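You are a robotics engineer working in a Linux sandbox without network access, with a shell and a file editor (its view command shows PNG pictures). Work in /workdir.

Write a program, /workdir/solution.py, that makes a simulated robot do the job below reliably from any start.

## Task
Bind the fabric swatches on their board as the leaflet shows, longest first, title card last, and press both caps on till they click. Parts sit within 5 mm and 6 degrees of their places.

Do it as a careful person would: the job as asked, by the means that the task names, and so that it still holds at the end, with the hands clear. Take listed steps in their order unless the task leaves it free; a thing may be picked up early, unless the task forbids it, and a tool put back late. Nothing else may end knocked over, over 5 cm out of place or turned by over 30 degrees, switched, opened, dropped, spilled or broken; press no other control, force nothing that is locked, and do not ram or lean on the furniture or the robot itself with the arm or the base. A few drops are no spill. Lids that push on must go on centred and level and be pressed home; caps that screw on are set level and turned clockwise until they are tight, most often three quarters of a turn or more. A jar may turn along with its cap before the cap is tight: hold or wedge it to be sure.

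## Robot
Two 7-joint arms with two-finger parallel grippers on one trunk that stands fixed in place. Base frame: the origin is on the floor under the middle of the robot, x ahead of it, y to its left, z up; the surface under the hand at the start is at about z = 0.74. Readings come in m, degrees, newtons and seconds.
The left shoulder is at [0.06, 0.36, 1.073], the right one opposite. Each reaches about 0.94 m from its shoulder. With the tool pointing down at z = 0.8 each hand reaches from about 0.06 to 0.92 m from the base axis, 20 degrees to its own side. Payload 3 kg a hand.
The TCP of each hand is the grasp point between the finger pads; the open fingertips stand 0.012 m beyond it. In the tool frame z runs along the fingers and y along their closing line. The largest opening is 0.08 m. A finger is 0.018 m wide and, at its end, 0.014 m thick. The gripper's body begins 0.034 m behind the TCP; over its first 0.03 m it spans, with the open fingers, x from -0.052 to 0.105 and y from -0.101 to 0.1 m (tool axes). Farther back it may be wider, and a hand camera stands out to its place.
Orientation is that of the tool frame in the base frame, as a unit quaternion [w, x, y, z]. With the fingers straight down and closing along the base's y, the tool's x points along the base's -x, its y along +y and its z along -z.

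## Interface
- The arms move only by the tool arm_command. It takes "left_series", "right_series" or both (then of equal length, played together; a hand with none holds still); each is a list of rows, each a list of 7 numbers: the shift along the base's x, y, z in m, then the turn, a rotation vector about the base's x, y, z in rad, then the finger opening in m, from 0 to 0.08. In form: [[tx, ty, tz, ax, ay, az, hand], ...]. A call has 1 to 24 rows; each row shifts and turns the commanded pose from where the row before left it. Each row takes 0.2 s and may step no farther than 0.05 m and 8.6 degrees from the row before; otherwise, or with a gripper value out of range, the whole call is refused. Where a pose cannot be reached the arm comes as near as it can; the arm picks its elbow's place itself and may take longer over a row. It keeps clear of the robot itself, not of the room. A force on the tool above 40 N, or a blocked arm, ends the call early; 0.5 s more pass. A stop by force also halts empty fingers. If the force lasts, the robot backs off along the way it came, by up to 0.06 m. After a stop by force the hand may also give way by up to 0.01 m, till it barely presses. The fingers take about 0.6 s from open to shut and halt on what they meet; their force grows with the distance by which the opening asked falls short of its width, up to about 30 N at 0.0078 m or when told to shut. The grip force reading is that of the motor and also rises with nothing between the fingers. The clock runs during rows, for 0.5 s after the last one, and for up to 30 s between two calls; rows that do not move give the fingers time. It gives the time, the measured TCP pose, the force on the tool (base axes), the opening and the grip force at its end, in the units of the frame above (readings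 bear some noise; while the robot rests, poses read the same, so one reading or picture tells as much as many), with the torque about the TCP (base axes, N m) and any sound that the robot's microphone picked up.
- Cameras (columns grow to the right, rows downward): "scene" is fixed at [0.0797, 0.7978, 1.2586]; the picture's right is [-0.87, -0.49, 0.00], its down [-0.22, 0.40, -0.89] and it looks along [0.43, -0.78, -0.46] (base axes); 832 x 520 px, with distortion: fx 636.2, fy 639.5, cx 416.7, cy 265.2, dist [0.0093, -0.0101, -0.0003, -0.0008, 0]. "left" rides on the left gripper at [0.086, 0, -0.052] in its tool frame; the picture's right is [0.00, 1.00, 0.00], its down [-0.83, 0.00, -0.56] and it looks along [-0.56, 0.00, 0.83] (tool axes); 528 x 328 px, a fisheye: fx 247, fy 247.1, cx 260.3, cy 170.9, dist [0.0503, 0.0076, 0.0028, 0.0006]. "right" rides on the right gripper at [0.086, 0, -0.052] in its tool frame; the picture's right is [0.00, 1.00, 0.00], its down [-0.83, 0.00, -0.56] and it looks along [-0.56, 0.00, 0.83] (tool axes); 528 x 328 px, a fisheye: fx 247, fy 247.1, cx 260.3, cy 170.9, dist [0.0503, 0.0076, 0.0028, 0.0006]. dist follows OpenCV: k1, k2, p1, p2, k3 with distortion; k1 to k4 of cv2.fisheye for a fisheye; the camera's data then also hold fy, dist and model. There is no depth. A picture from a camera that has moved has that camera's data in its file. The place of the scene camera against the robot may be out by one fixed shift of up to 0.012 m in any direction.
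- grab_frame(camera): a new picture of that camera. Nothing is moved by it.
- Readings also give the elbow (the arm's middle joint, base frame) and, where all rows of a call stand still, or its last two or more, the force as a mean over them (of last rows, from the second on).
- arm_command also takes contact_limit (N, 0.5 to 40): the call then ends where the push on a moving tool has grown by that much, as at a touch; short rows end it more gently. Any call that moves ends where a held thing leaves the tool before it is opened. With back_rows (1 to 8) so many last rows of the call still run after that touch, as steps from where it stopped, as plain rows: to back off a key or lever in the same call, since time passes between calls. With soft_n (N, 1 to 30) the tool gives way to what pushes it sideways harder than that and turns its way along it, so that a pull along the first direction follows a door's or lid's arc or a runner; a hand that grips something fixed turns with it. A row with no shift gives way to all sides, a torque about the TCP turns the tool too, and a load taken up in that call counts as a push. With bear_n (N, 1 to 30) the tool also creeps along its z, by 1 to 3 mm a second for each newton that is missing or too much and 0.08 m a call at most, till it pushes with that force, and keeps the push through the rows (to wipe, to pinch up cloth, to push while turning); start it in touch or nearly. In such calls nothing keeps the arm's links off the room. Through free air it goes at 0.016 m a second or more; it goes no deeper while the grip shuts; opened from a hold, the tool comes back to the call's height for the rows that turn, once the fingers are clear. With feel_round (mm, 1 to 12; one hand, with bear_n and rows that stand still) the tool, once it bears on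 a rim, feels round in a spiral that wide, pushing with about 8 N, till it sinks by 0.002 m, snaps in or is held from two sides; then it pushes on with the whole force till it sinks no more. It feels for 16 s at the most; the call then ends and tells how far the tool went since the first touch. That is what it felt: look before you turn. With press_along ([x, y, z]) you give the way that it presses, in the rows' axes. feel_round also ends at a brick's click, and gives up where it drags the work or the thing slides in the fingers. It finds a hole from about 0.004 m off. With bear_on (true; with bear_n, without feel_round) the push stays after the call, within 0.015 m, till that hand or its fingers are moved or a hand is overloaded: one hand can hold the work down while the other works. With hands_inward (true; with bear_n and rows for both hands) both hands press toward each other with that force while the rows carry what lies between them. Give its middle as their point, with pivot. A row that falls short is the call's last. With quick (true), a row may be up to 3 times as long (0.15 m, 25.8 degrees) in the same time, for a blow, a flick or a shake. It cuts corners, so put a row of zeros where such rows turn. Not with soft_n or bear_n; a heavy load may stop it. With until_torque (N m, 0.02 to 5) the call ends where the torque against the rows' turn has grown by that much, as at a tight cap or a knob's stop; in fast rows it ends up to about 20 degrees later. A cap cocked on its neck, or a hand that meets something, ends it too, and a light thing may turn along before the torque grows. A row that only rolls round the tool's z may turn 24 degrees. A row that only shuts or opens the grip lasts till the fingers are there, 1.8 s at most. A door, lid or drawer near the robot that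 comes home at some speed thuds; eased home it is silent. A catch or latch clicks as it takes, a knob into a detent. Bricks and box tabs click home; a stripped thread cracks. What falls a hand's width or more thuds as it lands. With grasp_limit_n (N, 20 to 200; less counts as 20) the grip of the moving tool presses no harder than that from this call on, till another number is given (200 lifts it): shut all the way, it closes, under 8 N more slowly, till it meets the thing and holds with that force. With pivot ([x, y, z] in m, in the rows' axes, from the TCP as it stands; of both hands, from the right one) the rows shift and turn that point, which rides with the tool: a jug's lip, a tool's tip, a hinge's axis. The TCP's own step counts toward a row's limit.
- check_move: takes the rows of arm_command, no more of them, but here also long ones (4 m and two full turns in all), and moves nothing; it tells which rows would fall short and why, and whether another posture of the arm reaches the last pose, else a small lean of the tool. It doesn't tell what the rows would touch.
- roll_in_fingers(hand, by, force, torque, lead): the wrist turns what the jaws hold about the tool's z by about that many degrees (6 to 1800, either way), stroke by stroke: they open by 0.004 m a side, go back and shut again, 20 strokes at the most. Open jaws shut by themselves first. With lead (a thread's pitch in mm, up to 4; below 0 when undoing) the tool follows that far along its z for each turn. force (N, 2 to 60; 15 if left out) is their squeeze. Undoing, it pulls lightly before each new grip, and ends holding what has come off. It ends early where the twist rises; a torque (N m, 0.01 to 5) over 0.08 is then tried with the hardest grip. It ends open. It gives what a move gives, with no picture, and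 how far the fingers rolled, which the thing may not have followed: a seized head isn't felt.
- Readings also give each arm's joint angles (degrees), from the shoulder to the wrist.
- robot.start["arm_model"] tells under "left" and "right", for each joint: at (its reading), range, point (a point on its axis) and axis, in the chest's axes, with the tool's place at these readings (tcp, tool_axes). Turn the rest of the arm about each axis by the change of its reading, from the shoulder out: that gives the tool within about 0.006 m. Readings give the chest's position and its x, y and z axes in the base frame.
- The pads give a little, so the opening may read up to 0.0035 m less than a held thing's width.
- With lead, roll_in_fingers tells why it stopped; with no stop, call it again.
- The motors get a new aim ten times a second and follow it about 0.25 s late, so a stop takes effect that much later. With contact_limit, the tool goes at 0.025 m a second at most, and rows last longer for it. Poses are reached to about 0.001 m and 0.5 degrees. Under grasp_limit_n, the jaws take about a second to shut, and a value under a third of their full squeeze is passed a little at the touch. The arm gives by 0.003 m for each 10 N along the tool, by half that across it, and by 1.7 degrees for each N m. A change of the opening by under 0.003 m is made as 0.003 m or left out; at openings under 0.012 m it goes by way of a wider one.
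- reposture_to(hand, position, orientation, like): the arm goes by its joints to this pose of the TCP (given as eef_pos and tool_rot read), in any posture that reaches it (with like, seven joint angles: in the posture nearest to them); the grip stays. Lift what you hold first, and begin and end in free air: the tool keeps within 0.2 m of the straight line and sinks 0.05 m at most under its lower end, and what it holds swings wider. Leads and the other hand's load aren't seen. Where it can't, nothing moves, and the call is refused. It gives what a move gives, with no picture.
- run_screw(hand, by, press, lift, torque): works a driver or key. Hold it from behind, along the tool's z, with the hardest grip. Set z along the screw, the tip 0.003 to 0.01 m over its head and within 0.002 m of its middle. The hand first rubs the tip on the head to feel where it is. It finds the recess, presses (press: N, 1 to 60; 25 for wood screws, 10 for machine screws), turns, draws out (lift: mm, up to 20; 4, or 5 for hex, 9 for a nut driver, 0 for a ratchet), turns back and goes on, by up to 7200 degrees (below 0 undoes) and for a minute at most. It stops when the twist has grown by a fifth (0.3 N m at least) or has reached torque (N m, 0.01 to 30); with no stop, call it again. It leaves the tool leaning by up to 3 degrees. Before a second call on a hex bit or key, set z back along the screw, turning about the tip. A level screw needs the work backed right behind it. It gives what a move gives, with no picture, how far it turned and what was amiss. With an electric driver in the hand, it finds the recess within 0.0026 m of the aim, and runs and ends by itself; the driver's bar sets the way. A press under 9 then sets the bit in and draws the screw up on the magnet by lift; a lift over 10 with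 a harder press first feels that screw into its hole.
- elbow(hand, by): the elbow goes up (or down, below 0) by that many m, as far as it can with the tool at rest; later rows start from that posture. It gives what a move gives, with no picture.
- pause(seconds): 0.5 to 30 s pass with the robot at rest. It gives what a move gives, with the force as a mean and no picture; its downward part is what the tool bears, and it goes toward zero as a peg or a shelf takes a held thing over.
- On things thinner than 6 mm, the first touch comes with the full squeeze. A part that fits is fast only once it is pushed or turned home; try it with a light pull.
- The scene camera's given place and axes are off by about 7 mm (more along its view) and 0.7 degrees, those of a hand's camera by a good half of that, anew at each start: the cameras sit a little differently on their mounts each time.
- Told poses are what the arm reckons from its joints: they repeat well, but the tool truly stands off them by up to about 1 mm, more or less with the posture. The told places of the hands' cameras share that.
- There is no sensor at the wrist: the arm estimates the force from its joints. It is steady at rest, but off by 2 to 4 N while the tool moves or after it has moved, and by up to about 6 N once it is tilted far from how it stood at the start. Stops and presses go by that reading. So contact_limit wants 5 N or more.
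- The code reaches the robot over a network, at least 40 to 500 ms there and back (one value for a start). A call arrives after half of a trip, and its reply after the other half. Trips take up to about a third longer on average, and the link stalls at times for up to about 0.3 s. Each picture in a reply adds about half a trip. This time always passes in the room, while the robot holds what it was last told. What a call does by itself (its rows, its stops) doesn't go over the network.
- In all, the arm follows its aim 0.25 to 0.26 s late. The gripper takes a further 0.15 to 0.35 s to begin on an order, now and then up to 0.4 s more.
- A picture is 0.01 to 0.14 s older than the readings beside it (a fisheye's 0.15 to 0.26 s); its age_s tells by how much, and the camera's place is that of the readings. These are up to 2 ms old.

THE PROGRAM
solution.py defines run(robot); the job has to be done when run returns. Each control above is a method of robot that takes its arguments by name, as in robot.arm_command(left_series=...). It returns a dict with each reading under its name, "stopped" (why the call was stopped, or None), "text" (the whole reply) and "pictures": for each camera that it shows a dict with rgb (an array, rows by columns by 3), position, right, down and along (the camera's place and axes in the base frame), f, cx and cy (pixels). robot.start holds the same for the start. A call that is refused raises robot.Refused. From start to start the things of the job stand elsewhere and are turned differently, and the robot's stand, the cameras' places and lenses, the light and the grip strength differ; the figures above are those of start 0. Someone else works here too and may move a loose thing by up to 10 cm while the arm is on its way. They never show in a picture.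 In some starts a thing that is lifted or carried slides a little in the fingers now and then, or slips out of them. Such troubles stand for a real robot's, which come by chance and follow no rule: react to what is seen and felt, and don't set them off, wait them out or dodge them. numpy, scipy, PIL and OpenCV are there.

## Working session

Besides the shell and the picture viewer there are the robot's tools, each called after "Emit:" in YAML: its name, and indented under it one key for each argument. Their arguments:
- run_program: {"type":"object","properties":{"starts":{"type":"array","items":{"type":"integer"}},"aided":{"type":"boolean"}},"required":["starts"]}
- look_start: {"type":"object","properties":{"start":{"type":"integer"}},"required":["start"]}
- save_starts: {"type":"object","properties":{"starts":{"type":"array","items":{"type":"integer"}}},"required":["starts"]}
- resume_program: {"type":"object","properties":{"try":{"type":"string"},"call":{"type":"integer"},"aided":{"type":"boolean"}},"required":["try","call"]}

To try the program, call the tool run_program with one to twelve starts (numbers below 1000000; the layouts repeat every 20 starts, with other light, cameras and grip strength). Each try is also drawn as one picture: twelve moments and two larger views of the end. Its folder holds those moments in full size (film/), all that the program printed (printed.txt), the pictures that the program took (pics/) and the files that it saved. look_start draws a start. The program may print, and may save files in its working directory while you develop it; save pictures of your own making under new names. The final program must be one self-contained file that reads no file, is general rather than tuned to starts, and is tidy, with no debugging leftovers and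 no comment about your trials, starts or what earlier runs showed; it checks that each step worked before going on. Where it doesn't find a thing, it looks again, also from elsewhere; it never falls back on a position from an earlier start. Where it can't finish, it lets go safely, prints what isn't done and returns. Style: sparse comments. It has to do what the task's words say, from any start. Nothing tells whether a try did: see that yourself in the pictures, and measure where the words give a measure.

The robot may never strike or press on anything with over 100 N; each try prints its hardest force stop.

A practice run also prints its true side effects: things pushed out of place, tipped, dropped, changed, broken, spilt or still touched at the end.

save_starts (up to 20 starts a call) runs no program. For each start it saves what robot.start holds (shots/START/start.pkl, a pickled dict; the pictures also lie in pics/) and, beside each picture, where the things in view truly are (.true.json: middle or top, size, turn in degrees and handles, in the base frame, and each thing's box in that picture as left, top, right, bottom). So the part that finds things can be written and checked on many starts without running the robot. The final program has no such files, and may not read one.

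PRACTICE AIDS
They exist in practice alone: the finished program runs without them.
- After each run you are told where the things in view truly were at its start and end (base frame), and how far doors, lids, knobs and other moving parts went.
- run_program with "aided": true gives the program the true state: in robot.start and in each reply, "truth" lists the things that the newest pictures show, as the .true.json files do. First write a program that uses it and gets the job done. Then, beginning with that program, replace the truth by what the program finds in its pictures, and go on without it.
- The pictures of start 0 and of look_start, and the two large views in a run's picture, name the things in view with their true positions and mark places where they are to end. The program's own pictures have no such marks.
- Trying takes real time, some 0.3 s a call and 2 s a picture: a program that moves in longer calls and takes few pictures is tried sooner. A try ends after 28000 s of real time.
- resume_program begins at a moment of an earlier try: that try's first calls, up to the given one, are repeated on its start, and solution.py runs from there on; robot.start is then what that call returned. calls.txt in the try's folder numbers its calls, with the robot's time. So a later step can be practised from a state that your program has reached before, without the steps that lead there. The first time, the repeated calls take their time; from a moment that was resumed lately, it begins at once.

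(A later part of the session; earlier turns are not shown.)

```bash
cd /workdir; ls dev; wc -l dev/p*.py dev/dbg.py; cat dev/p1_head.py dev/p2_view.py dev/p3_cards.py
```

```text
base.py
dbg.py
geo.py
mk.sh
mont.py
p1_head.py
p2_view.py
p3_cards.py
p4_brass.py
p6_hand.py
p7_job.py
rep.py
util.py
x1.py
x2.py
x3.py
x4.py
x5.py
x6.py
   63 dev/p1_head.py
  165 dev/p2_view.py
  159 dev/p3_cards.py
  166 dev/p4_brass.py
  152 dev/p6_hand.py
  576 dev/p7_job.py
   51 dev/dbg.py
 1332 total
"""Binds the fabric swatches on their board, longest first, title card last, and presses both caps on."""
import cv2
import numpy as np
from scipy.optimize import least_squares, linear_sum_assignment
from scipy.spatial.transform import Rotation

MM = 0.001
UP = np.array([0.0, 0.0, 1.0])
TABLE = 0.74

# A card's frame lies on its top face midway between the holes, with x toward the punched end.
LENGTHS = np.array([168, 153, 138, 123, 108, 93, 78, 63]) * MM
TITLE = len(LENGTHS) - 1
WIDTH, THICK, HOLE_R, HOLE_GAP, MARGIN = 56 * MM, 5 * MM, 3.25 * MM, 32 * MM, 13 * MM
ON_REST, SPINE_TOP = TABLE + 16 * MM, TABLE + 5 * MM
HOLES = np.array([[0, HOLE_GAP / 2, 0], [0, -HOLE_GAP / 2, 0]])

# The board's frame lies midway between the posts, with x toward the near end.
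BOARD_L, BOARD_W, BOARD_END = 195 * MM, 72 * MM, 30 * MM
BOARD_TOP, POST_TOP, POST_R = TABLE + 12 * MM, TABLE + 62 * MM, 2.25 * MM
CAP_R, CAP_H = 8.3 * MM, 16 * MM

CAP_HOME = TABLE + 70 * MM
CARRY = TABLE + 0.1

# Round things as circles of (depth under their top, radius).
POST_TIP = [(0.0, 1.3 * MM), (3 * MM, POST_R)]
CAP_SHAPE = [(0.0, 2 * MM), (1 * MM, 5.5 * MM), (3 * MM, CAP_R), (CAP_H, CAP_R)]


def turn(yaw, pitch=0.0):
    """Frame whose x heads toward yaw and rises by pitch (degrees)."""
    return Rotation.from_euler("ZY", [yaw, -pitch], degrees=True).as_matrix()


def heading(axis):
    return np.degrees(np.arctan2(axis[1], axis[0]))


def wrap(angle):
    return (angle + 180) % 360 - 180


def spin(vector):
    return Rotation.from_rotvec(vector).as_matrix()


def at_height(p, z):
    return np.array([p[0], p[1], z])


def apart(a, b):
    return float(np.hypot(a[0] - b[0], a[1] - b[1]))


def lattice(xs, ys, zs=(0.0,)):
    return np.stack(np.meshgrid(xs, ys, zs, indexing="ij"), -1).reshape(-1, 3)


def ramp(x, low, high):
    return np.clip((x - low) / (high - low), 0, 1)


# ---------------------------------------------------------------- pictures

class Camera:
    """What has been learnt of one hand camera: its mounting error and its colour cast."""

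    def __init__(self):
        self.error = np.zeros(6)
        self.gain = np.ones(3, np.float32)
        self.casts = []
        self.sightings = []

    def learn_cast(self, view):
        points = lattice(np.arange(0.36, 0.76, 0.01), np.arange(-0.45, 0.55, 0.01), [TABLE])
        raw = view.pick(view.rgb, points[view.sees(points)])
        raw = raw[(raw.min(1) > 25) & (raw.max(1) < 250)]
        if len(raw) < 200:
            return
        chroma = np.log(raw / raw[:, 1:2])
        mode = np.median(chroma, 0)
        for radius in (0.15, 0.08, 0.05):
            near = np.linalg.norm(chroma - mode, axis=1) < radius
            if near.any():
                mode = chroma[near].mean(0)
        self.casts.append(mode)
        self.gain = np.exp(np.median(self.casts, 0)).astype(np.float32)

    def calibrate(self):
        """Fits the mounting error to the holes of cards that were seen on their rests from several places."""
        def misses(error):
            self.error = error
            out = [error[:3] / np.radians(0.4), error[3:] / (4 * MM)]
            for group in self.sightings:
                seen = np.array([view.hit(pixels, ON_REST)[:, :2] for view, pixels, _ in group])
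                sigma = np.array([s for _, _, s in group])
                loose = np.hypot(sigma, 0.25 * MM)
                middles, gaps = seen.mean(1), seen[:, 0] - seen[:, 1]
                gap = np.average(gaps, 0, sigma ** -2)
                out.append(((middles - np.average(middles, 0, loose ** -2)) / loose[:, None]).ravel())
                out.append(((gaps - gap * HOLE_GAP / np.linalg.norm(gap)) / sigma[:, None]).ravel())
            return np.concatenate(out)

        error = self.error
        for scale in (30, 8, 3, 2, 2):
            miss = misses(error)
            slope = np.array([misses(error + step) - miss for step in 1e-5 * np.eye(6)]).T / 1e-5
            weight = 1 / np.sqrt(1 + (miss / scale) ** 2)
            weight[:6] = 1
            error = error - np.linalg.lstsq(slope * weight[:, None], miss * weight, rcond=None)[0]
        self.error = error
        places = [np.array([view.hit(pixels, ON_REST).mean(0) for view, pixels, _ in group]) for group in self.sightings]
        return float(np.percentile(np.concatenate([np.linalg.norm(p - p.mean(0), axis=1) for p in places]), 90))


class View:
    """A hand camera's picture, with the pose of the hand that took it."""

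    def __init__(self, picture, camera, tcp, axes, opening):
        self.camera, self.tcp, self.axes = camera, tcp, axes
        self.rgb = np.asarray(picture["rgb"], np.float32)
        self.told_place = np.array(picture["position"], float)
        self.told_axes = Rotation.from_matrix(np.array([picture[k] for k in ("right", "down", "along")]).T).as_matrix()
        self.focal = np.array([picture["f"], picture["fy"]])
        self.middle = np.array([picture["cx"], picture["cy"]])
        self.lens = np.array(picture["dist"], float)
        self.clear = self._clear_part(opening)

    @property
    def place(self):
        return self.told_place + self.told_axes @ self.camera.error[3:]

    @property
    def frame(self):
        return self.told_axes @ spin(self.camera.error[:3])

    def _stretch(self, angle):
        return 1 + sum(k * angle ** (2 * i + 2) for i, k in enumerate(self.lens))

    def project(self, points):
        q = (points - self.place) @ self.frame
        off = np.hypot(q[..., 0], q[..., 1]) + 1e-12
        angle = np.arctan2(off, q[..., 2])
        return q[..., :2] * (angle * self._stretch(angle) / off)[..., None] * self.focal + self.middle

    def hit(self, pixels, z):
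        """Where the pixels' rays meet the level plane at z."""
        m = (pixels - self.middle) / self.focal
        angle = off = np.linalg.norm(m, axis=-1, keepdims=True) + 1e-12
        for _ in range(8):
            angle = off / self._stretch(angle)
        ray = np.concatenate([m * np.sin(angle) / off, np.cos(angle)], -1) @ self.frame.T
        return self.place + ray * (z - self.place[2]) / ray[..., 2:]

    def _clear_part(self, opening):
        rows, cols = np.indices(self.rgb.shape[:2])
        clear = (np.hypot(cols - self.middle[0], rows - self.middle[1]) < 1.1 * self.focal[0]).astype(np.uint8)
        clear[:2] = clear[-2:] = clear[:, :2] = clear[:, -2:] = 0
        for side in (-1, 1):
            pad = lattice([-0.011, 0.011], side * (opening / 2 + np.array([-0.001, 0.017])), [-0.011, 0.012])
            root = lattice([-0.013, 0.013], side * (opening / 2 + np.array([0.008, 0.03])), [-0.04, -0.022])
            heel = lattice([-0.02, 0.023], side * np.array([0.045, 0.105]), [-0.06, -0.035])
            for part in (pad, np.vstack([root, pad[(pad[:, 2] < 0) & (abs(pad[:, 1]) > opening / 2)]]), heel):
                self.hide(self.tcp + part @ self.axes.T, clear)
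        return clear

    def hide(self, corners, clear=None):
        outline = cv2.convexHull(np.round(self.project(corners)).astype(np.int32))
        cv2.fillConvexPoly(self.clear if clear is None else clear, outline, 0)

    def pick(self, image, points, how=cv2.INTER_LINEAR):
        pixels = self.project(points).astype(np.float32).reshape(-1, 2)
        count = len(pixels)
        grid = np.resize(pixels, (count // 512 + 1, 512, 2))
        values = cv2.remap(image, grid, None, how, borderMode=cv2.BORDER_CONSTANT)
        return values.reshape(-1, *image.shape[2:])[:count].reshape(points.shape[:-1] + image.shape[2:])

    def sees(self, points):
        return self.pick(self.clear, points, cv2.INTER_NEAREST) > 0

    def colour(self, points):
        """Colours at the points, balanced so that the table is grey."""
        return np.maximum(self.pick(self.rgb, points, cv2.INTER_CUBIC), 0) / self.camera.gain

    def yellowness(self):
        return -chroma(cv2.GaussianBlur(self.rgb, (0, 0), 0.7) / self.camera.gain)[..., 1]

    def grain(self, points):
        """Size of a pixel on a level surface at the points."""
        reach = np.linalg.norm(points - self.place, axis=-1)
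        return reach / self.focal[0] * np.sqrt(reach / np.maximum(self.place[2] - points[..., 2], MM))


def chroma(colour):
    """Logarithms of red and blue over green."""
    logs = np.log(colour + 6)
    return np.stack([logs[..., 0] - logs[..., 1], logs[..., 2] - logs[..., 1]], -1)


def level_grid(centre, half_x, half_y, step, z):
    xs, ys = centre[0] + np.arange(-half_x, half_x, step), centre[1] + np.arange(-half_y, half_y, step)
    return lattice(xs, ys, [z]).reshape(len(xs), len(ys), 3)


def peaks(score, floor, spacing):
    top = cv2.dilate(score, np.ones((spacing, spacing), np.uint8))
    found = np.argwhere((score >= top) & (score > floor))
    return sorted(map(tuple, found), key=lambda at: -score[at])


def ring(radius):
    half = int(np.ceil(radius)) + 1
    rows, cols = np.indices((2 * half + 1, 2 * half + 1)) - half
    return (abs(np.hypot(rows, cols) - radius) < 0.6).astype(np.uint8)


def best_step(strength, offsets):
    """Place and height of the peak of each row, preferring those near offset 0."""
    at = np.argmax((strength * np.exp(-0.8 * (offsets / offsets[-1]) ** 2))[:, 1:-1], 1) + 1
    rows = np.arange(len(at))
    for _ in range(3):
        at = np.clip(at + np.argmax([strength[rows, at + k] for k in (-1, 0, 1)], 0) - 1, 1, len(offsets) - 2)
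    a, b, c = (strength[rows, at + k] for k in (-1, 0, 1))
    shift = np.clip(0.5 * (a - c) / np.minimum(a - 2 * b + c, -1e-9), -1, 1)
    return offsets[at] + shift * (offsets[1] - offsets[0]), np.where((b >= a) & (b >= c), b, 0)


# ---------------------------------------------------------------- cards

class Card:
    def __init__(self, place, axes, length=None, title=False):
        self.place, self.axes, self.length, self.title = place, axes, length, title
        self.tint = np.zeros(2)
        self.support = 0.0
        self.grain = MM

    @property
    def yaw(self):
        return heading(self.axes[:, 0])

    @property
    def tilt(self):
        return np.degrees(np.arccos(np.clip(self.axes[2, 2], -1, 1)))

    def points(self, local):
        return self.place + np.asarray(local) @ self.axes.T

    def corners(self, margin=0.0):
        ends = [MARGIN - (self.length or LENGTHS[-1]) - margin, MARGIN + margin]
        return self.points(lattice(ends, [-WIDTH / 2 - margin, WIDTH / 2 + margin], [-THICK, 0]))

    def moved(self, place, axes):
        return Card(place, axes, self.length, self.title)


def card_edges(length, title):
    """Points on a card's edges, their normals, their weights and whether they lie on its outline."""
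    rows = []
    for angle in np.arange(0, 2 * np.pi, np.pi / 8):
        normal = np.array([np.cos(angle), np.sin(angle), 0])
        rows += [(hole + HOLE_R * normal, normal, 1.0, False) for hole in HOLES]
    for y in np.linspace(-24, 24, 13) * MM:
        rows.append(([MARGIN, y, 0], [1, 0, 0], 0.8, True))
        if not title:
            rows.append(([-MARGIN, y, 0], [1, 0, 0], 0.3, False))
    for x in np.arange(10 * MM, MARGIN - length + 5 * MM, -4 * MM):
        rows += [([x, s * WIDTH / 2, 0], [0, s, 0], 0.6 if x > -MARGIN else 0.4, True) for s in (-1, 1)]
    return [np.array(column) for column in zip(*rows)]


def fit_card(view, card, level=True, windows=(2.5, 1.5, 1.0)):
    """Moves the card onto its edges in the picture; a level card keeps its tilt."""
    local, normals, weights, outline = card_edges(min(card.length or LENGTHS[-1], 0.11), card.title)
    along = np.cross(normals, UP)
    free = [0, 1, 2, 5] if level else list(range(6))
    first = card.place, card.axes
    for window in windows:
        grain = float(view.grain(card.place))
        half = max(window * MM, 2 * grain)
        offsets = np.linspace(-half, half, 21)
        spread = np.where(np.arange(len(local)) < 32, 0.3, 1.3)[:, None] * np.linspace(-1, 1, 3) * MM
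        probes = (local[:, None, None] + offsets[None, :, None, None] * normals[:, None, None]
                  + spread[:, None, :, None] * along[:, None, None])
        step = 0.6 * grain * normals[:, None, None]
        ahead, behind = (view.colour(card.points(probes + s * step)).mean(2) for s in (1, -1))
        bright = np.maximum(ahead, behind).max((1, 2))[:, None] + 15
        shift, strength = best_step(np.linalg.norm(ahead - behind, axis=2) / bright, offsets)

        eye = (view.place - card.place) @ card.axes - local
        facing = np.sum(eye * normals, 1)
        usable = view.sees(card.points(probes[:, ::10, 1])).all(1) & ~(outline & (facing * THICK > 0.5 * MM * eye[:, 2]))
        weight = weights * usable * ramp(strength, 0.03, 0.12)
        # An edge point fixes the card only across the plane through the edge and the camera.
        across = normals - np.outer(facing / eye[:, 2], UP)
        jacobian = np.hstack([across, np.cross(local, across)])[:, free]
        drift = np.r_[(card.place - first[0]) @ card.axes, Rotation.from_matrix(first[1].T @ card.axes).as_rotvec()][free]
        prior = np.diag(0.3 * grain / np.array([0.01, 0.01, 0.01, 0.1, 0.2, 0.2])[free])
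        x, miss = np.zeros(len(free)), shift
        for scale in np.geomspace(half, 0.5 * grain, 6):
            w = weight / np.sqrt(1 + (miss / scale) ** 2)
            x = np.linalg.lstsq(np.vstack([jacobian * w[:, None], prior]), np.r_[shift * w, -prior @ drift], rcond=None)[0]
            miss = shift - jacobian @ x
        move = np.zeros(6)
        move[free] = x
        card.place, card.axes = card.points(move[:3]), card.axes @ spin(move[3:])
    good = (strength > 0.05) & (abs(miss) < max(0.45 * MM, 0.9 * grain))
    card.support = float(np.sum(good * usable * weights) / max(np.sum(usable * weights), 35))
    card.grain = grain
    return card


def fabric_profile(view, card):
    """Chroma, pattern strength and visibility of the strip behind the card's header, by millimetres from its end."""
    xs = MARGIN - np.arange(-4, 200) * MM
    points = card.points(lattice(xs, np.arange(-25, 26) * MM)).reshape(len(xs), 51, 3)
    colour, seen = view.colour(points), view.sees(points)
    light = np.log(colour.mean(2) + 10)
    spots = cv2.morphologyEx(cv2.GaussianBlur(light, (0, 0), 0.8), cv2.MORPH_TOPHAT, np.ones((5, 5), np.uint8))
    lanes = [np.s_[:, 1:10], np.s_[:, 41:50]]
    pattern = np.stack([spots[lane].max(1) for lane in lanes], 1)
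    pattern = cv2.morphologyEx(pattern, cv2.MORPH_CLOSE, np.ones((9, 1), np.uint8))
    tint = np.stack([chroma(colour[lane].mean(1)) for lane in lanes], 1)
    visible = np.stack([seen[lane].all(1) for lane in lanes], 1)
    return tint[4:], pattern[4:], visible[4:]


def read_fabric(view, card):
    """Sets the card's tint and, if its far end shows, its length; returns how much it looks like fabric."""
    tint, pattern, visible = fabric_profile(view, card)
    near = visible[30:58]
    if near.sum() < 16:
        return 0.0
    card.tint, usual = tint[30:58][near].mean(0), np.median(pattern[30:58][near])
    tint = cv2.blur(tint, (1, 7))
    off = np.linalg.norm(tint - card.tint, axis=2)
    vivid = np.linalg.norm(card.tint)
    like = 1 - ramp(off, 0.03 + 0.3 * vivid, 0.05 + 0.6 * vivid)
    if vivid < 0.15:
        like = np.minimum(like, ramp(pattern / usual, 0.35, 0.65))
    votes = ((2 * like - 1) * visible).sum(1)
    end = 55 + int(np.argmax(np.cumsum(votes[55:185])))
    card.length = (end + (5 if vivid < 0.15 else 1)) * MM if visible[end - 4:end + 10].any(1).all() else None
    return float(np.mean(like[30:58][near]) * max(ramp(usual, 0.03, 0.1), ramp(vivid, 0.1, 0.4)))


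def is_title(colour):
    return chroma(colour)[0] < -0.3


def find_cards(view, z=ON_REST):
    """All cards whose two holes show in the picture, taken to lie level at about z."""
    step, height = 0.8 * MM, view.place[2] - z
    grid = level_grid(view.place, min(0.3, 1.5 * height), min(0.32, 1.7 * height), step, z)
    light = cv2.GaussianBlur(np.log(view.colour(grid)[..., 1] + 10), (0, 0), 1.0)
    usable = cv2.erode((view.sees(grid) & (view.grain(grid) < 2.1 * MM)).astype(np.uint8), ring(7))
    score = (cv2.erode(light, ring(5.8 * MM / step)) - cv2.GaussianBlur(light, (0, 0), 1.3)) * usable
    holes = [grid[at] for at in peaks(score, 0.12, 9)[:80]]
    plain = lattice(np.array([-9, -6.5, 6.5, 9]) * MM, np.linspace(-23, 23, 12) * MM)
    cards = []
    for i, a in enumerate(holes):
        for b in holes[:i]:
            scale = HOLE_GAP / max(apart(a, b), MM)
            if not 0.82 < scale < 1.16:
                continue
            middle = (a + b) / 2
            if abs(scale - 1) > 0.04:
                middle = view.place + (middle - view.place) * scale
            header = view.colour(middle + plain @ turn(heading(a - b) + 90).T)
            if np.log(header[:, 1] + 10).std() > 0.2 or chroma(header).std(0).max() > 0.07:
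                continue
            title = is_title(header.mean(0))
            if not title and np.linalg.norm(chroma(header.mean(0))) > 0.22:
                continue
            options, fabric = [Card(middle, turn(heading(a - b) + side), title=title) for side in (90, -90)], []
            for card in options:
                fit_card(view, card)
                likeness = read_fabric(view, card)
                if title:
                    likeness *= card.tint[0] < -0.3
                fabric.append(likeness * card.support)
            card = options[int(np.argmax(fabric))]
            if card.support > 0.5 and max(fabric) > 0.3 and min(fabric) < 0.75 * max(fabric):
                cards.append(card)
    return cards
```

```bash
cd /workdir; cat dev/p4_brass.py dev/p6_hand.py
```

```text
# ---------------------------------------------------------------- posts and caps

def silhouette(view, top, shape, count=24):
    """Points on the outline of an upright round thing, and their level normals."""
    depths, radii = np.array(shape).T
    away = top - view.place
    bearing, distance = np.arctan2(away[1], away[0]), np.hypot(away[0], away[1])
    angles = bearing + np.arange(count) * 2 * np.pi / count
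    support = (distance * np.cos(angles - bearing)[:, None] + radii) / (depths - away[2])
    depth, radius = (column[np.argmax(support, 1)] for column in (depths, radii))
    if distance > 1.5 * radii[-1]:
        flank = np.linspace(depths[-2], depths[-1], 9)[1:-1]
        tangent = np.arccos(-radii[-1] / distance)
        angles = np.r_[angles, np.repeat([bearing + tangent, bearing - tangent], len(flank))]
        depth, radius = np.r_[depth, flank, flank], np.r_[radius, np.full(2 * len(flank), radii[-1])]
    normals = np.stack([np.cos(angles), np.sin(angles), 0 * angles], 1)
    return top + radius[:, None] * normals - np.outer(depth, UP), normals


def brass_edges(view, points, normals, half):
    """How far along their normals the points lie from where brass ends, and how clear that edge is."""
    grain = view.grain(points).mean()
    half = max(half, 2 * grain)
    offsets = np.linspace(-half, half, 21)
    probes = points[:, None] + offsets[:, None] * normals[:, None]
    inner, outer = (view.colour(probes + s * 0.7 * grain * normals[:, None]) for s in (-1, 1))
    bright = np.maximum(inner, outer).max((1, 2))[:, None] + 15
    shift, strength = best_step((inner - outer) @ np.array([0.3, 0.5, -1.0]) / bright, offsets)
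    return shift, ramp(strength, 0.01, 0.06) * view.sees(probes[:, ::10]).all(1)


def robust_step(jacobian, shift, weight, prior, grain):
    miss = shift
    for scale in np.geomspace(4 * grain, 0.5 * grain, 6):
        w = weight / np.sqrt(1 + (miss / scale) ** 2)
        x = np.linalg.lstsq(np.vstack([jacobian * w[:, None], np.diag(prior)]), np.r_[shift * w, 0 * prior], rcond=None)[0]
        miss = shift - jacobian @ x
    return x, abs(miss) < max(0.4 * MM, grain)


def fit_upright(view, top, shape, windows, floor=None):
    """An upright brass thing's top, moved onto its outline, with how many outline points agree and how many show."""
    grain = float(view.grain(top))
    for half in windows:
        points, normals = silhouette(view, top, shape)
        shift, weight = brass_edges(view, points, normals, half * MM)
        if floor is not None:
            behind = view.hit(view.project(points), floor)
            weight *= np.linalg.norm((behind - top)[:, :2], axis=1) > HOLE_R + 0.6 * MM
        x, good = robust_step(np.column_stack([normals[:, :2], np.ones(len(points))]), shift, weight,
                              np.array([0.05, 0.05, 1.0]), grain)
        top = top + [x[0], x[1], 0]
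    return top, float(np.sum(good * weight)), int(np.sum(view.sees(points)))


def fit_post(view, tip, floor):
    shape = POST_TIP + [(POST_TOP - floor, POST_R)]
    return fit_upright(view, at_height(tip, POST_TOP), shape, (1.8, 1.2, 1.0), floor)[:2]


def fit_cap(view, top):
    top, agree, shown = fit_upright(view, top, CAP_SHAPE, (3.0, 1.8, 1.2))
    return top, agree / max(shown, 20)


class Board:
    def __init__(self, left, right, grain):
        self.tips = np.array([at_height(left, POST_TOP), at_height(right, POST_TOP)])
        self.place, self.yaw, self.grain = self.tips.mean(0), wrap(heading(left - right) - 90), grain

    def points(self, local):
        """Local x and y, with z as in the base frame."""
        return at_height(self.place, 0) + np.asarray(local) @ turn(self.yaw).T

    def stack(self, count, margin=0.0):
        layers = [lattice([MARGIN - LENGTHS[i] - margin, MARGIN + margin], [-WIDTH / 2 - margin, WIDTH / 2 + margin],
                          [BOARD_TOP, stack_top(i + 1)]) for i in range(count)]
        return [self.points(layer) for layer in layers]


def stack_top(count):
    return BOARD_TOP + count * THICK


def find_tips(view, floor):
    """Places where the picture shows a thin upright brass rod between floor and the posts' height."""
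    yellow = view.yellowness()
    thin = cv2.morphologyEx(yellow, cv2.MORPH_TOPHAT, np.ones((21, 21), np.uint8))
    pixels = np.argwhere((thin > 0.22) & (yellow > 0.3) & (view.clear > 0))[:, ::-1]
    tips = view.hit(pixels.astype(float), POST_TOP - 2 * MM)
    tips = tips[(view.grain(tips) < 1.8 * MM) & (np.sum((tips - view.place) * view.frame[:, 2], 1) > 0)]
    if not len(tips):
        return []
    away = (tips - view.place) * [1, 1, 0]
    away /= np.linalg.norm(away, axis=1, keepdims=True) + 1e-9
    clear = POST_R + 1.2 * MM + view.grain(tips)[:, None]
    beside = np.cross(away, UP) * clear
    rod = tips - np.linspace(0, 0.8 * (POST_TOP - 2 * MM - floor), 7)[:, None, None] * UP
    core = view.pick(yellow, rod)
    contrast = core - np.maximum(view.pick(yellow, rod + beside), view.pick(yellow, rod - beside))
    end = core[0] - view.pick(yellow, tips + away * clear)
    score = np.minimum(np.sort(contrast, 0)[:5].mean(0), end) + 0.1 * (contrast[0] + end)
    found = []
    for i in np.argsort(-score)[:600]:
        if score[i] > 0.2 and all(apart(tips[i], tip) > 5 * MM for tip, _ in found):
            found.append((tips[i], float(score[i])))
    fits = [(*fit_post(view, tip, floor), score) for tip, score in found[:12]]
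    return [(tip, score) for tip, agree, score in fits if agree > 4]


def is_wood(colour):
    red, blue = np.moveaxis(chroma(colour), -1, 0)
    return (red > 0.1) & (red < 0.42) & (blue < -0.14) & (blue > -0.62)


def rim_match(view, board, count):
    """How well wood fills the board's rim and ends outside it, from -1 to 1."""
    def border(grow, z):
        xs = np.linspace(BOARD_END - BOARD_L + 12 * MM, BOARD_END - 12 * MM, 20)
        sides = lattice(xs, [-BOARD_W / 2 - grow, BOARD_W / 2 + grow], [z])
        ends = lattice([BOARD_END - BOARD_L - grow, BOARD_END + grow], np.linspace(-24, 24, 10) * MM, [z])
        return board.points(np.vstack([sides, ends]))

    clear = view.clear.copy()
    for layer in board.stack(count, 2 * MM):
        view.hide(layer, clear)
    shares = []
    for points, wood in ((border(-4 * MM, BOARD_TOP), True), (border(12 * MM, TABLE + 6 * MM), False)):
        points = points[view.pick(clear, points, cv2.INTER_NEAREST) > 0]
        shares.append(np.sum(2.0 * (is_wood(view.colour(points)) == wood) - 1) / (len(points) + 4))
    return float(min(shares))


def find_board(view, count, capped=()):
    """The board with that many cards on it and caps on these posts, or None."""
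    tips = find_tips(view, stack_top(count)) if len(capped) < 2 else []
    caps = [(top, 1.0) for top in find_caps(view, CAP_HOME)] if capped else []
    best, most = None, 0.0
    for left, first in (caps if 0 in capped else tips):
        for right, second in (caps if 1 in capped else tips):
            grain = float(view.grain(left))
            if abs(apart(left, right) - HOLE_GAP) < MM + 2 * grain:
                board = Board(left, right, grain)
                match = rim_match(view, board, count)
                if match > 0.3 and match * min(first, second) > most:
                    best, most = board, match * min(first, second)
    return best


def find_caps(view, z=TABLE + CAP_H):
    """Tops of the brass things of a cap's size that stand with their top at z."""
    step, height = MM, view.place[2] - z
    grid = level_grid(view.place, min(0.3, 2 * height), min(0.32, 2 * height), step, z - CAP_H / 2)
    yellow = view.pick(view.yellowness(), grid)
    usable = cv2.erode((view.sees(grid) & (view.grain(grid) < 2.1 * MM)).astype(np.uint8), ring(6))
    around = ring(17).astype(np.float32)
    core = cv2.blur(np.minimum(yellow, 1.1), (11, 11))
    score = (core - cv2.filter2D(yellow, -1, around / around.sum())) * usable * (core > 0.78)
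    caps = []
    for at in peaks(score, 0.42, 15)[:10]:
        top, share = fit_cap(view, at_height(grid[at], z))
        if share > 0.5 and all(apart(top, cap) > CAP_R for cap in caps):
            caps.append(top)
    return caps


# ---------------------------------------------------------------- moving

def posture(yaw, lean):
    """Tool axes with the camera toward yaw and the fingers leaning that way by lean (degrees)."""
    return turn(yaw, lean) * [1, -1, -1]


def finger_depth(axes):
    """How far the fingertips stand below the TCP."""
    return 0.012 * -axes[2, 2] + 0.009 * abs(axes[2, 0]) + 0.03 * abs(axes[2, 1])


def clearance(pose, opening, points):
    """Least distance from the hand to the points; below 0 where they lie inside it."""
    local = (points - pose[0]) @ pose[1]
    local[:, 1] = abs(local[:, 1])
    half = opening / 2
    boxes = np.array([[[-0.010, half, -0.012], [0.010, half + 0.015, 0.012]],
                      [[-0.011, half + 0.003, -0.024], [0.011, half + 0.022, -0.012]],
                      [[-0.012, half + 0.006, -0.036], [0.012, half + 0.029, -0.024]],
                      [[-0.023, -1, -0.06], [0.023, 0.103, -0.035]],
                      [[-0.053, -1, -0.12], [0.033, 0.02, -0.049]],
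                      [[-0.033, -1, -0.12], [0.033, 0.103, -0.06]],
                      [[0.072, -1, -0.09], [0.113, 0.018, -0.049]]])
    out = np.maximum(boxes[:, :1] - local, local - boxes[:, 1:])
    return float(np.min(np.linalg.norm(np.maximum(out, 0), axis=2) + np.minimum(out.max(2), 0), initial=1.0))


class Hand:
    def __init__(self, robot, name):
        self.robot, self.name = robot, name
        self.side = 1 if name == "left" else -1
        self.shoulder = np.array(robot.start["chest position"]) + robot.start["arm_model"][name]["point"][0]
        self.camera = Camera()
        self.grip = 0.08
        self.parked = False
        self.heard = ""
        self._read(robot.start)

    def _read(self, reply):
        w, x, y, z = reply[self.name + "_tool_rot"]
        self.tcp, self.axes = np.array(reply[self.name + "_eef_pos"]), Rotation.from_quat([x, y, z, w]).as_matrix()
        self.opening, self.reply = reply[self.name + "_opening"], reply
        self._listen(reply)

    def _listen(self, reply):
        self.heard += "".join(line for line in reply["text"].splitlines() if line.startswith("heard"))

    def winding(self, axes):
        """The tool's heading, counted the way that this wrist can turn."""
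        middle = 115 * self.side
        return middle + wrap(heading(axes[:, 1]) + 90 - middle)

    def slack(self, pose):
        """Roughly how far the pose lies inside the arm's reach, a degree of wrist roll counting as 3 mm."""
        flange = pose[0] - 0.207 * pose[1][:, 2] - self.shoulder
        outward = flange - pose[1][:, 2] * (flange @ pose[1][:, 2])
        stretch = np.linalg.norm(flange - 0.088 * outward / np.linalg.norm(outward))
        roll = self.side * (self.winding(pose[1]) - heading(flange))
        return min(0.719 - stretch, (roll + 32) * 3 * MM, (295 - roll) * 3 * MM)

    def rows(self, start, goal, step=0.035):
        (p, a), (q, b) = start, goal
        first, last = self.winding(a), self.winding(b)
        rest = Rotation.from_matrix(turn(-last) @ b @ a.T @ turn(first)).as_rotvec()
        angle = abs(last - first) + np.degrees(np.linalg.norm(rest))
        count = int(np.ceil(max(np.linalg.norm(q - p) / step, angle / 8.0, 1)))
        frames = [turn(first + t * (last - first)) @ spin(t * rest) @ turn(-first) for t in np.linspace(0, 1, count + 1)]
        return [[*(q - p) / count, *Rotation.from_matrix(new @ old.T).as_rotvec(), self.grip]
                for old, new in zip(frames, frames[1:])]

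    def play(self, rows, **options):
        """Runs the rows; tells whether they ran to their end."""
        for i in range(0, len(rows), 24):
            series = {self.name + "_series": np.array(rows[i:i + 24], float).tolist()}
            self._read(self.robot.arm_command(**series, **options))
            self.parked = False
            if self.reply["stopped"] or "out of reach" in self.reply["text"]:
                return False
        return True

    def still(self, count):
        return [[0.0] * 6 + [self.grip]] * count

    def move(self, tcp, axes=None, step=0.035, **options):
        goal = np.array(tcp, float), self.axes if axes is None else axes
        done = self.play(self.rows((self.tcp, self.axes), goal, step) + self.still(1), **options)
        return done and np.linalg.norm(self.tcp - goal[0]) < 4 * MM

    def shift(self, by, step=0.035, **options):
        return self.move(self.tcp + by, step=step, **options)

    def _hop(self, tcp, axes, height):
        poses = [(self.tcp, self.axes), (at_height(tcp, height), axes)]
        if self.tcp[2] < height - 3 * MM:
            poses.insert(1, (at_height(self.tcp, height), self.axes))
        if tcp[2] < height:
            poses.append((tcp, axes))
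        rows = [row for start, goal in zip(poses, poses[1:]) for row in self.rows(start, goal) + self.still(1)]
        return self.play(rows) and np.linalg.norm(self.tcp - tcp) < 4 * MM

    def travel(self, tcp, axes):
        """Goes over everything on the table to the pose; a wound-up arm is straightened on the way."""
        tcp, height = np.array(tcp, float), max(CARRY, tcp[2])
        if self._hop(tcp, axes, height):
            return True
        if self.reply["stopped"]:
            return False
        self.park(straighten=True)
        return self._hop(tcp, axes, height)

    @property
    def wound_up(self):
        joints = self.reply[self.name + "_joint angles"]
        return abs(joints[0]) > 75 or abs(joints[2]) > 65 or abs(joints[4]) > 125

    def park(self, straighten=False):
        if self.parked and not straighten:
            return
        tcp, axes = np.array([0.58, 0.44 * self.side, 0.92]), posture(35 * self.side, 5)
        if not self._hop(tcp, axes, tcp[2]) or straighten or self.wound_up:
            x, y, z, w = Rotation.from_matrix(axes).as_quat()
            try:
                self._read(self.robot.reposture_to(hand=self.name, position=tcp.tolist(), orientation=[w, x, y, z],
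                                                   like=[-9, 8, 0, 135, 0, 35, -150]))
            except self.robot.Refused:
                return
        self.parked = True

    def settle(self, tcp, axes, lever):
        """Corrects the pose until the point at lever (tool frame) stands where it should."""
        for gain in (1.0, 0.8, 0.6, 0.6, 0.5, 0.6, 0.5, 0.5):
            twist = Rotation.from_matrix(axes @ self.axes.T).as_rotvec()
            miss = tcp + axes @ lever - self.tcp - self.axes @ lever
            if np.hypot(*miss[:2]) < 0.3 * MM and abs(miss[2]) < 1.2 * MM and np.linalg.norm(twist) < 0.012:
                return True
            twist = twist * (np.linalg.norm(twist) > 0.006)
            by = (miss - np.cross(twist, self.axes @ lever)) * gain
            if not self.play(self.rows((self.tcp, self.axes), (self.tcp + by, spin(twist * gain) @ self.axes))):
                return False
        return np.linalg.norm(miss) < 2 * MM

    def set_grip(self, opening, **options):
        self.grip = opening
        self.play(self.still(4), **options)

    def look(self):
        reply = self.robot.grab_frame(camera=self.name)
        self._listen(reply)
        return View(reply["pictures"][self.name], self.camera, self.tcp, self.axes, self.opening)
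```

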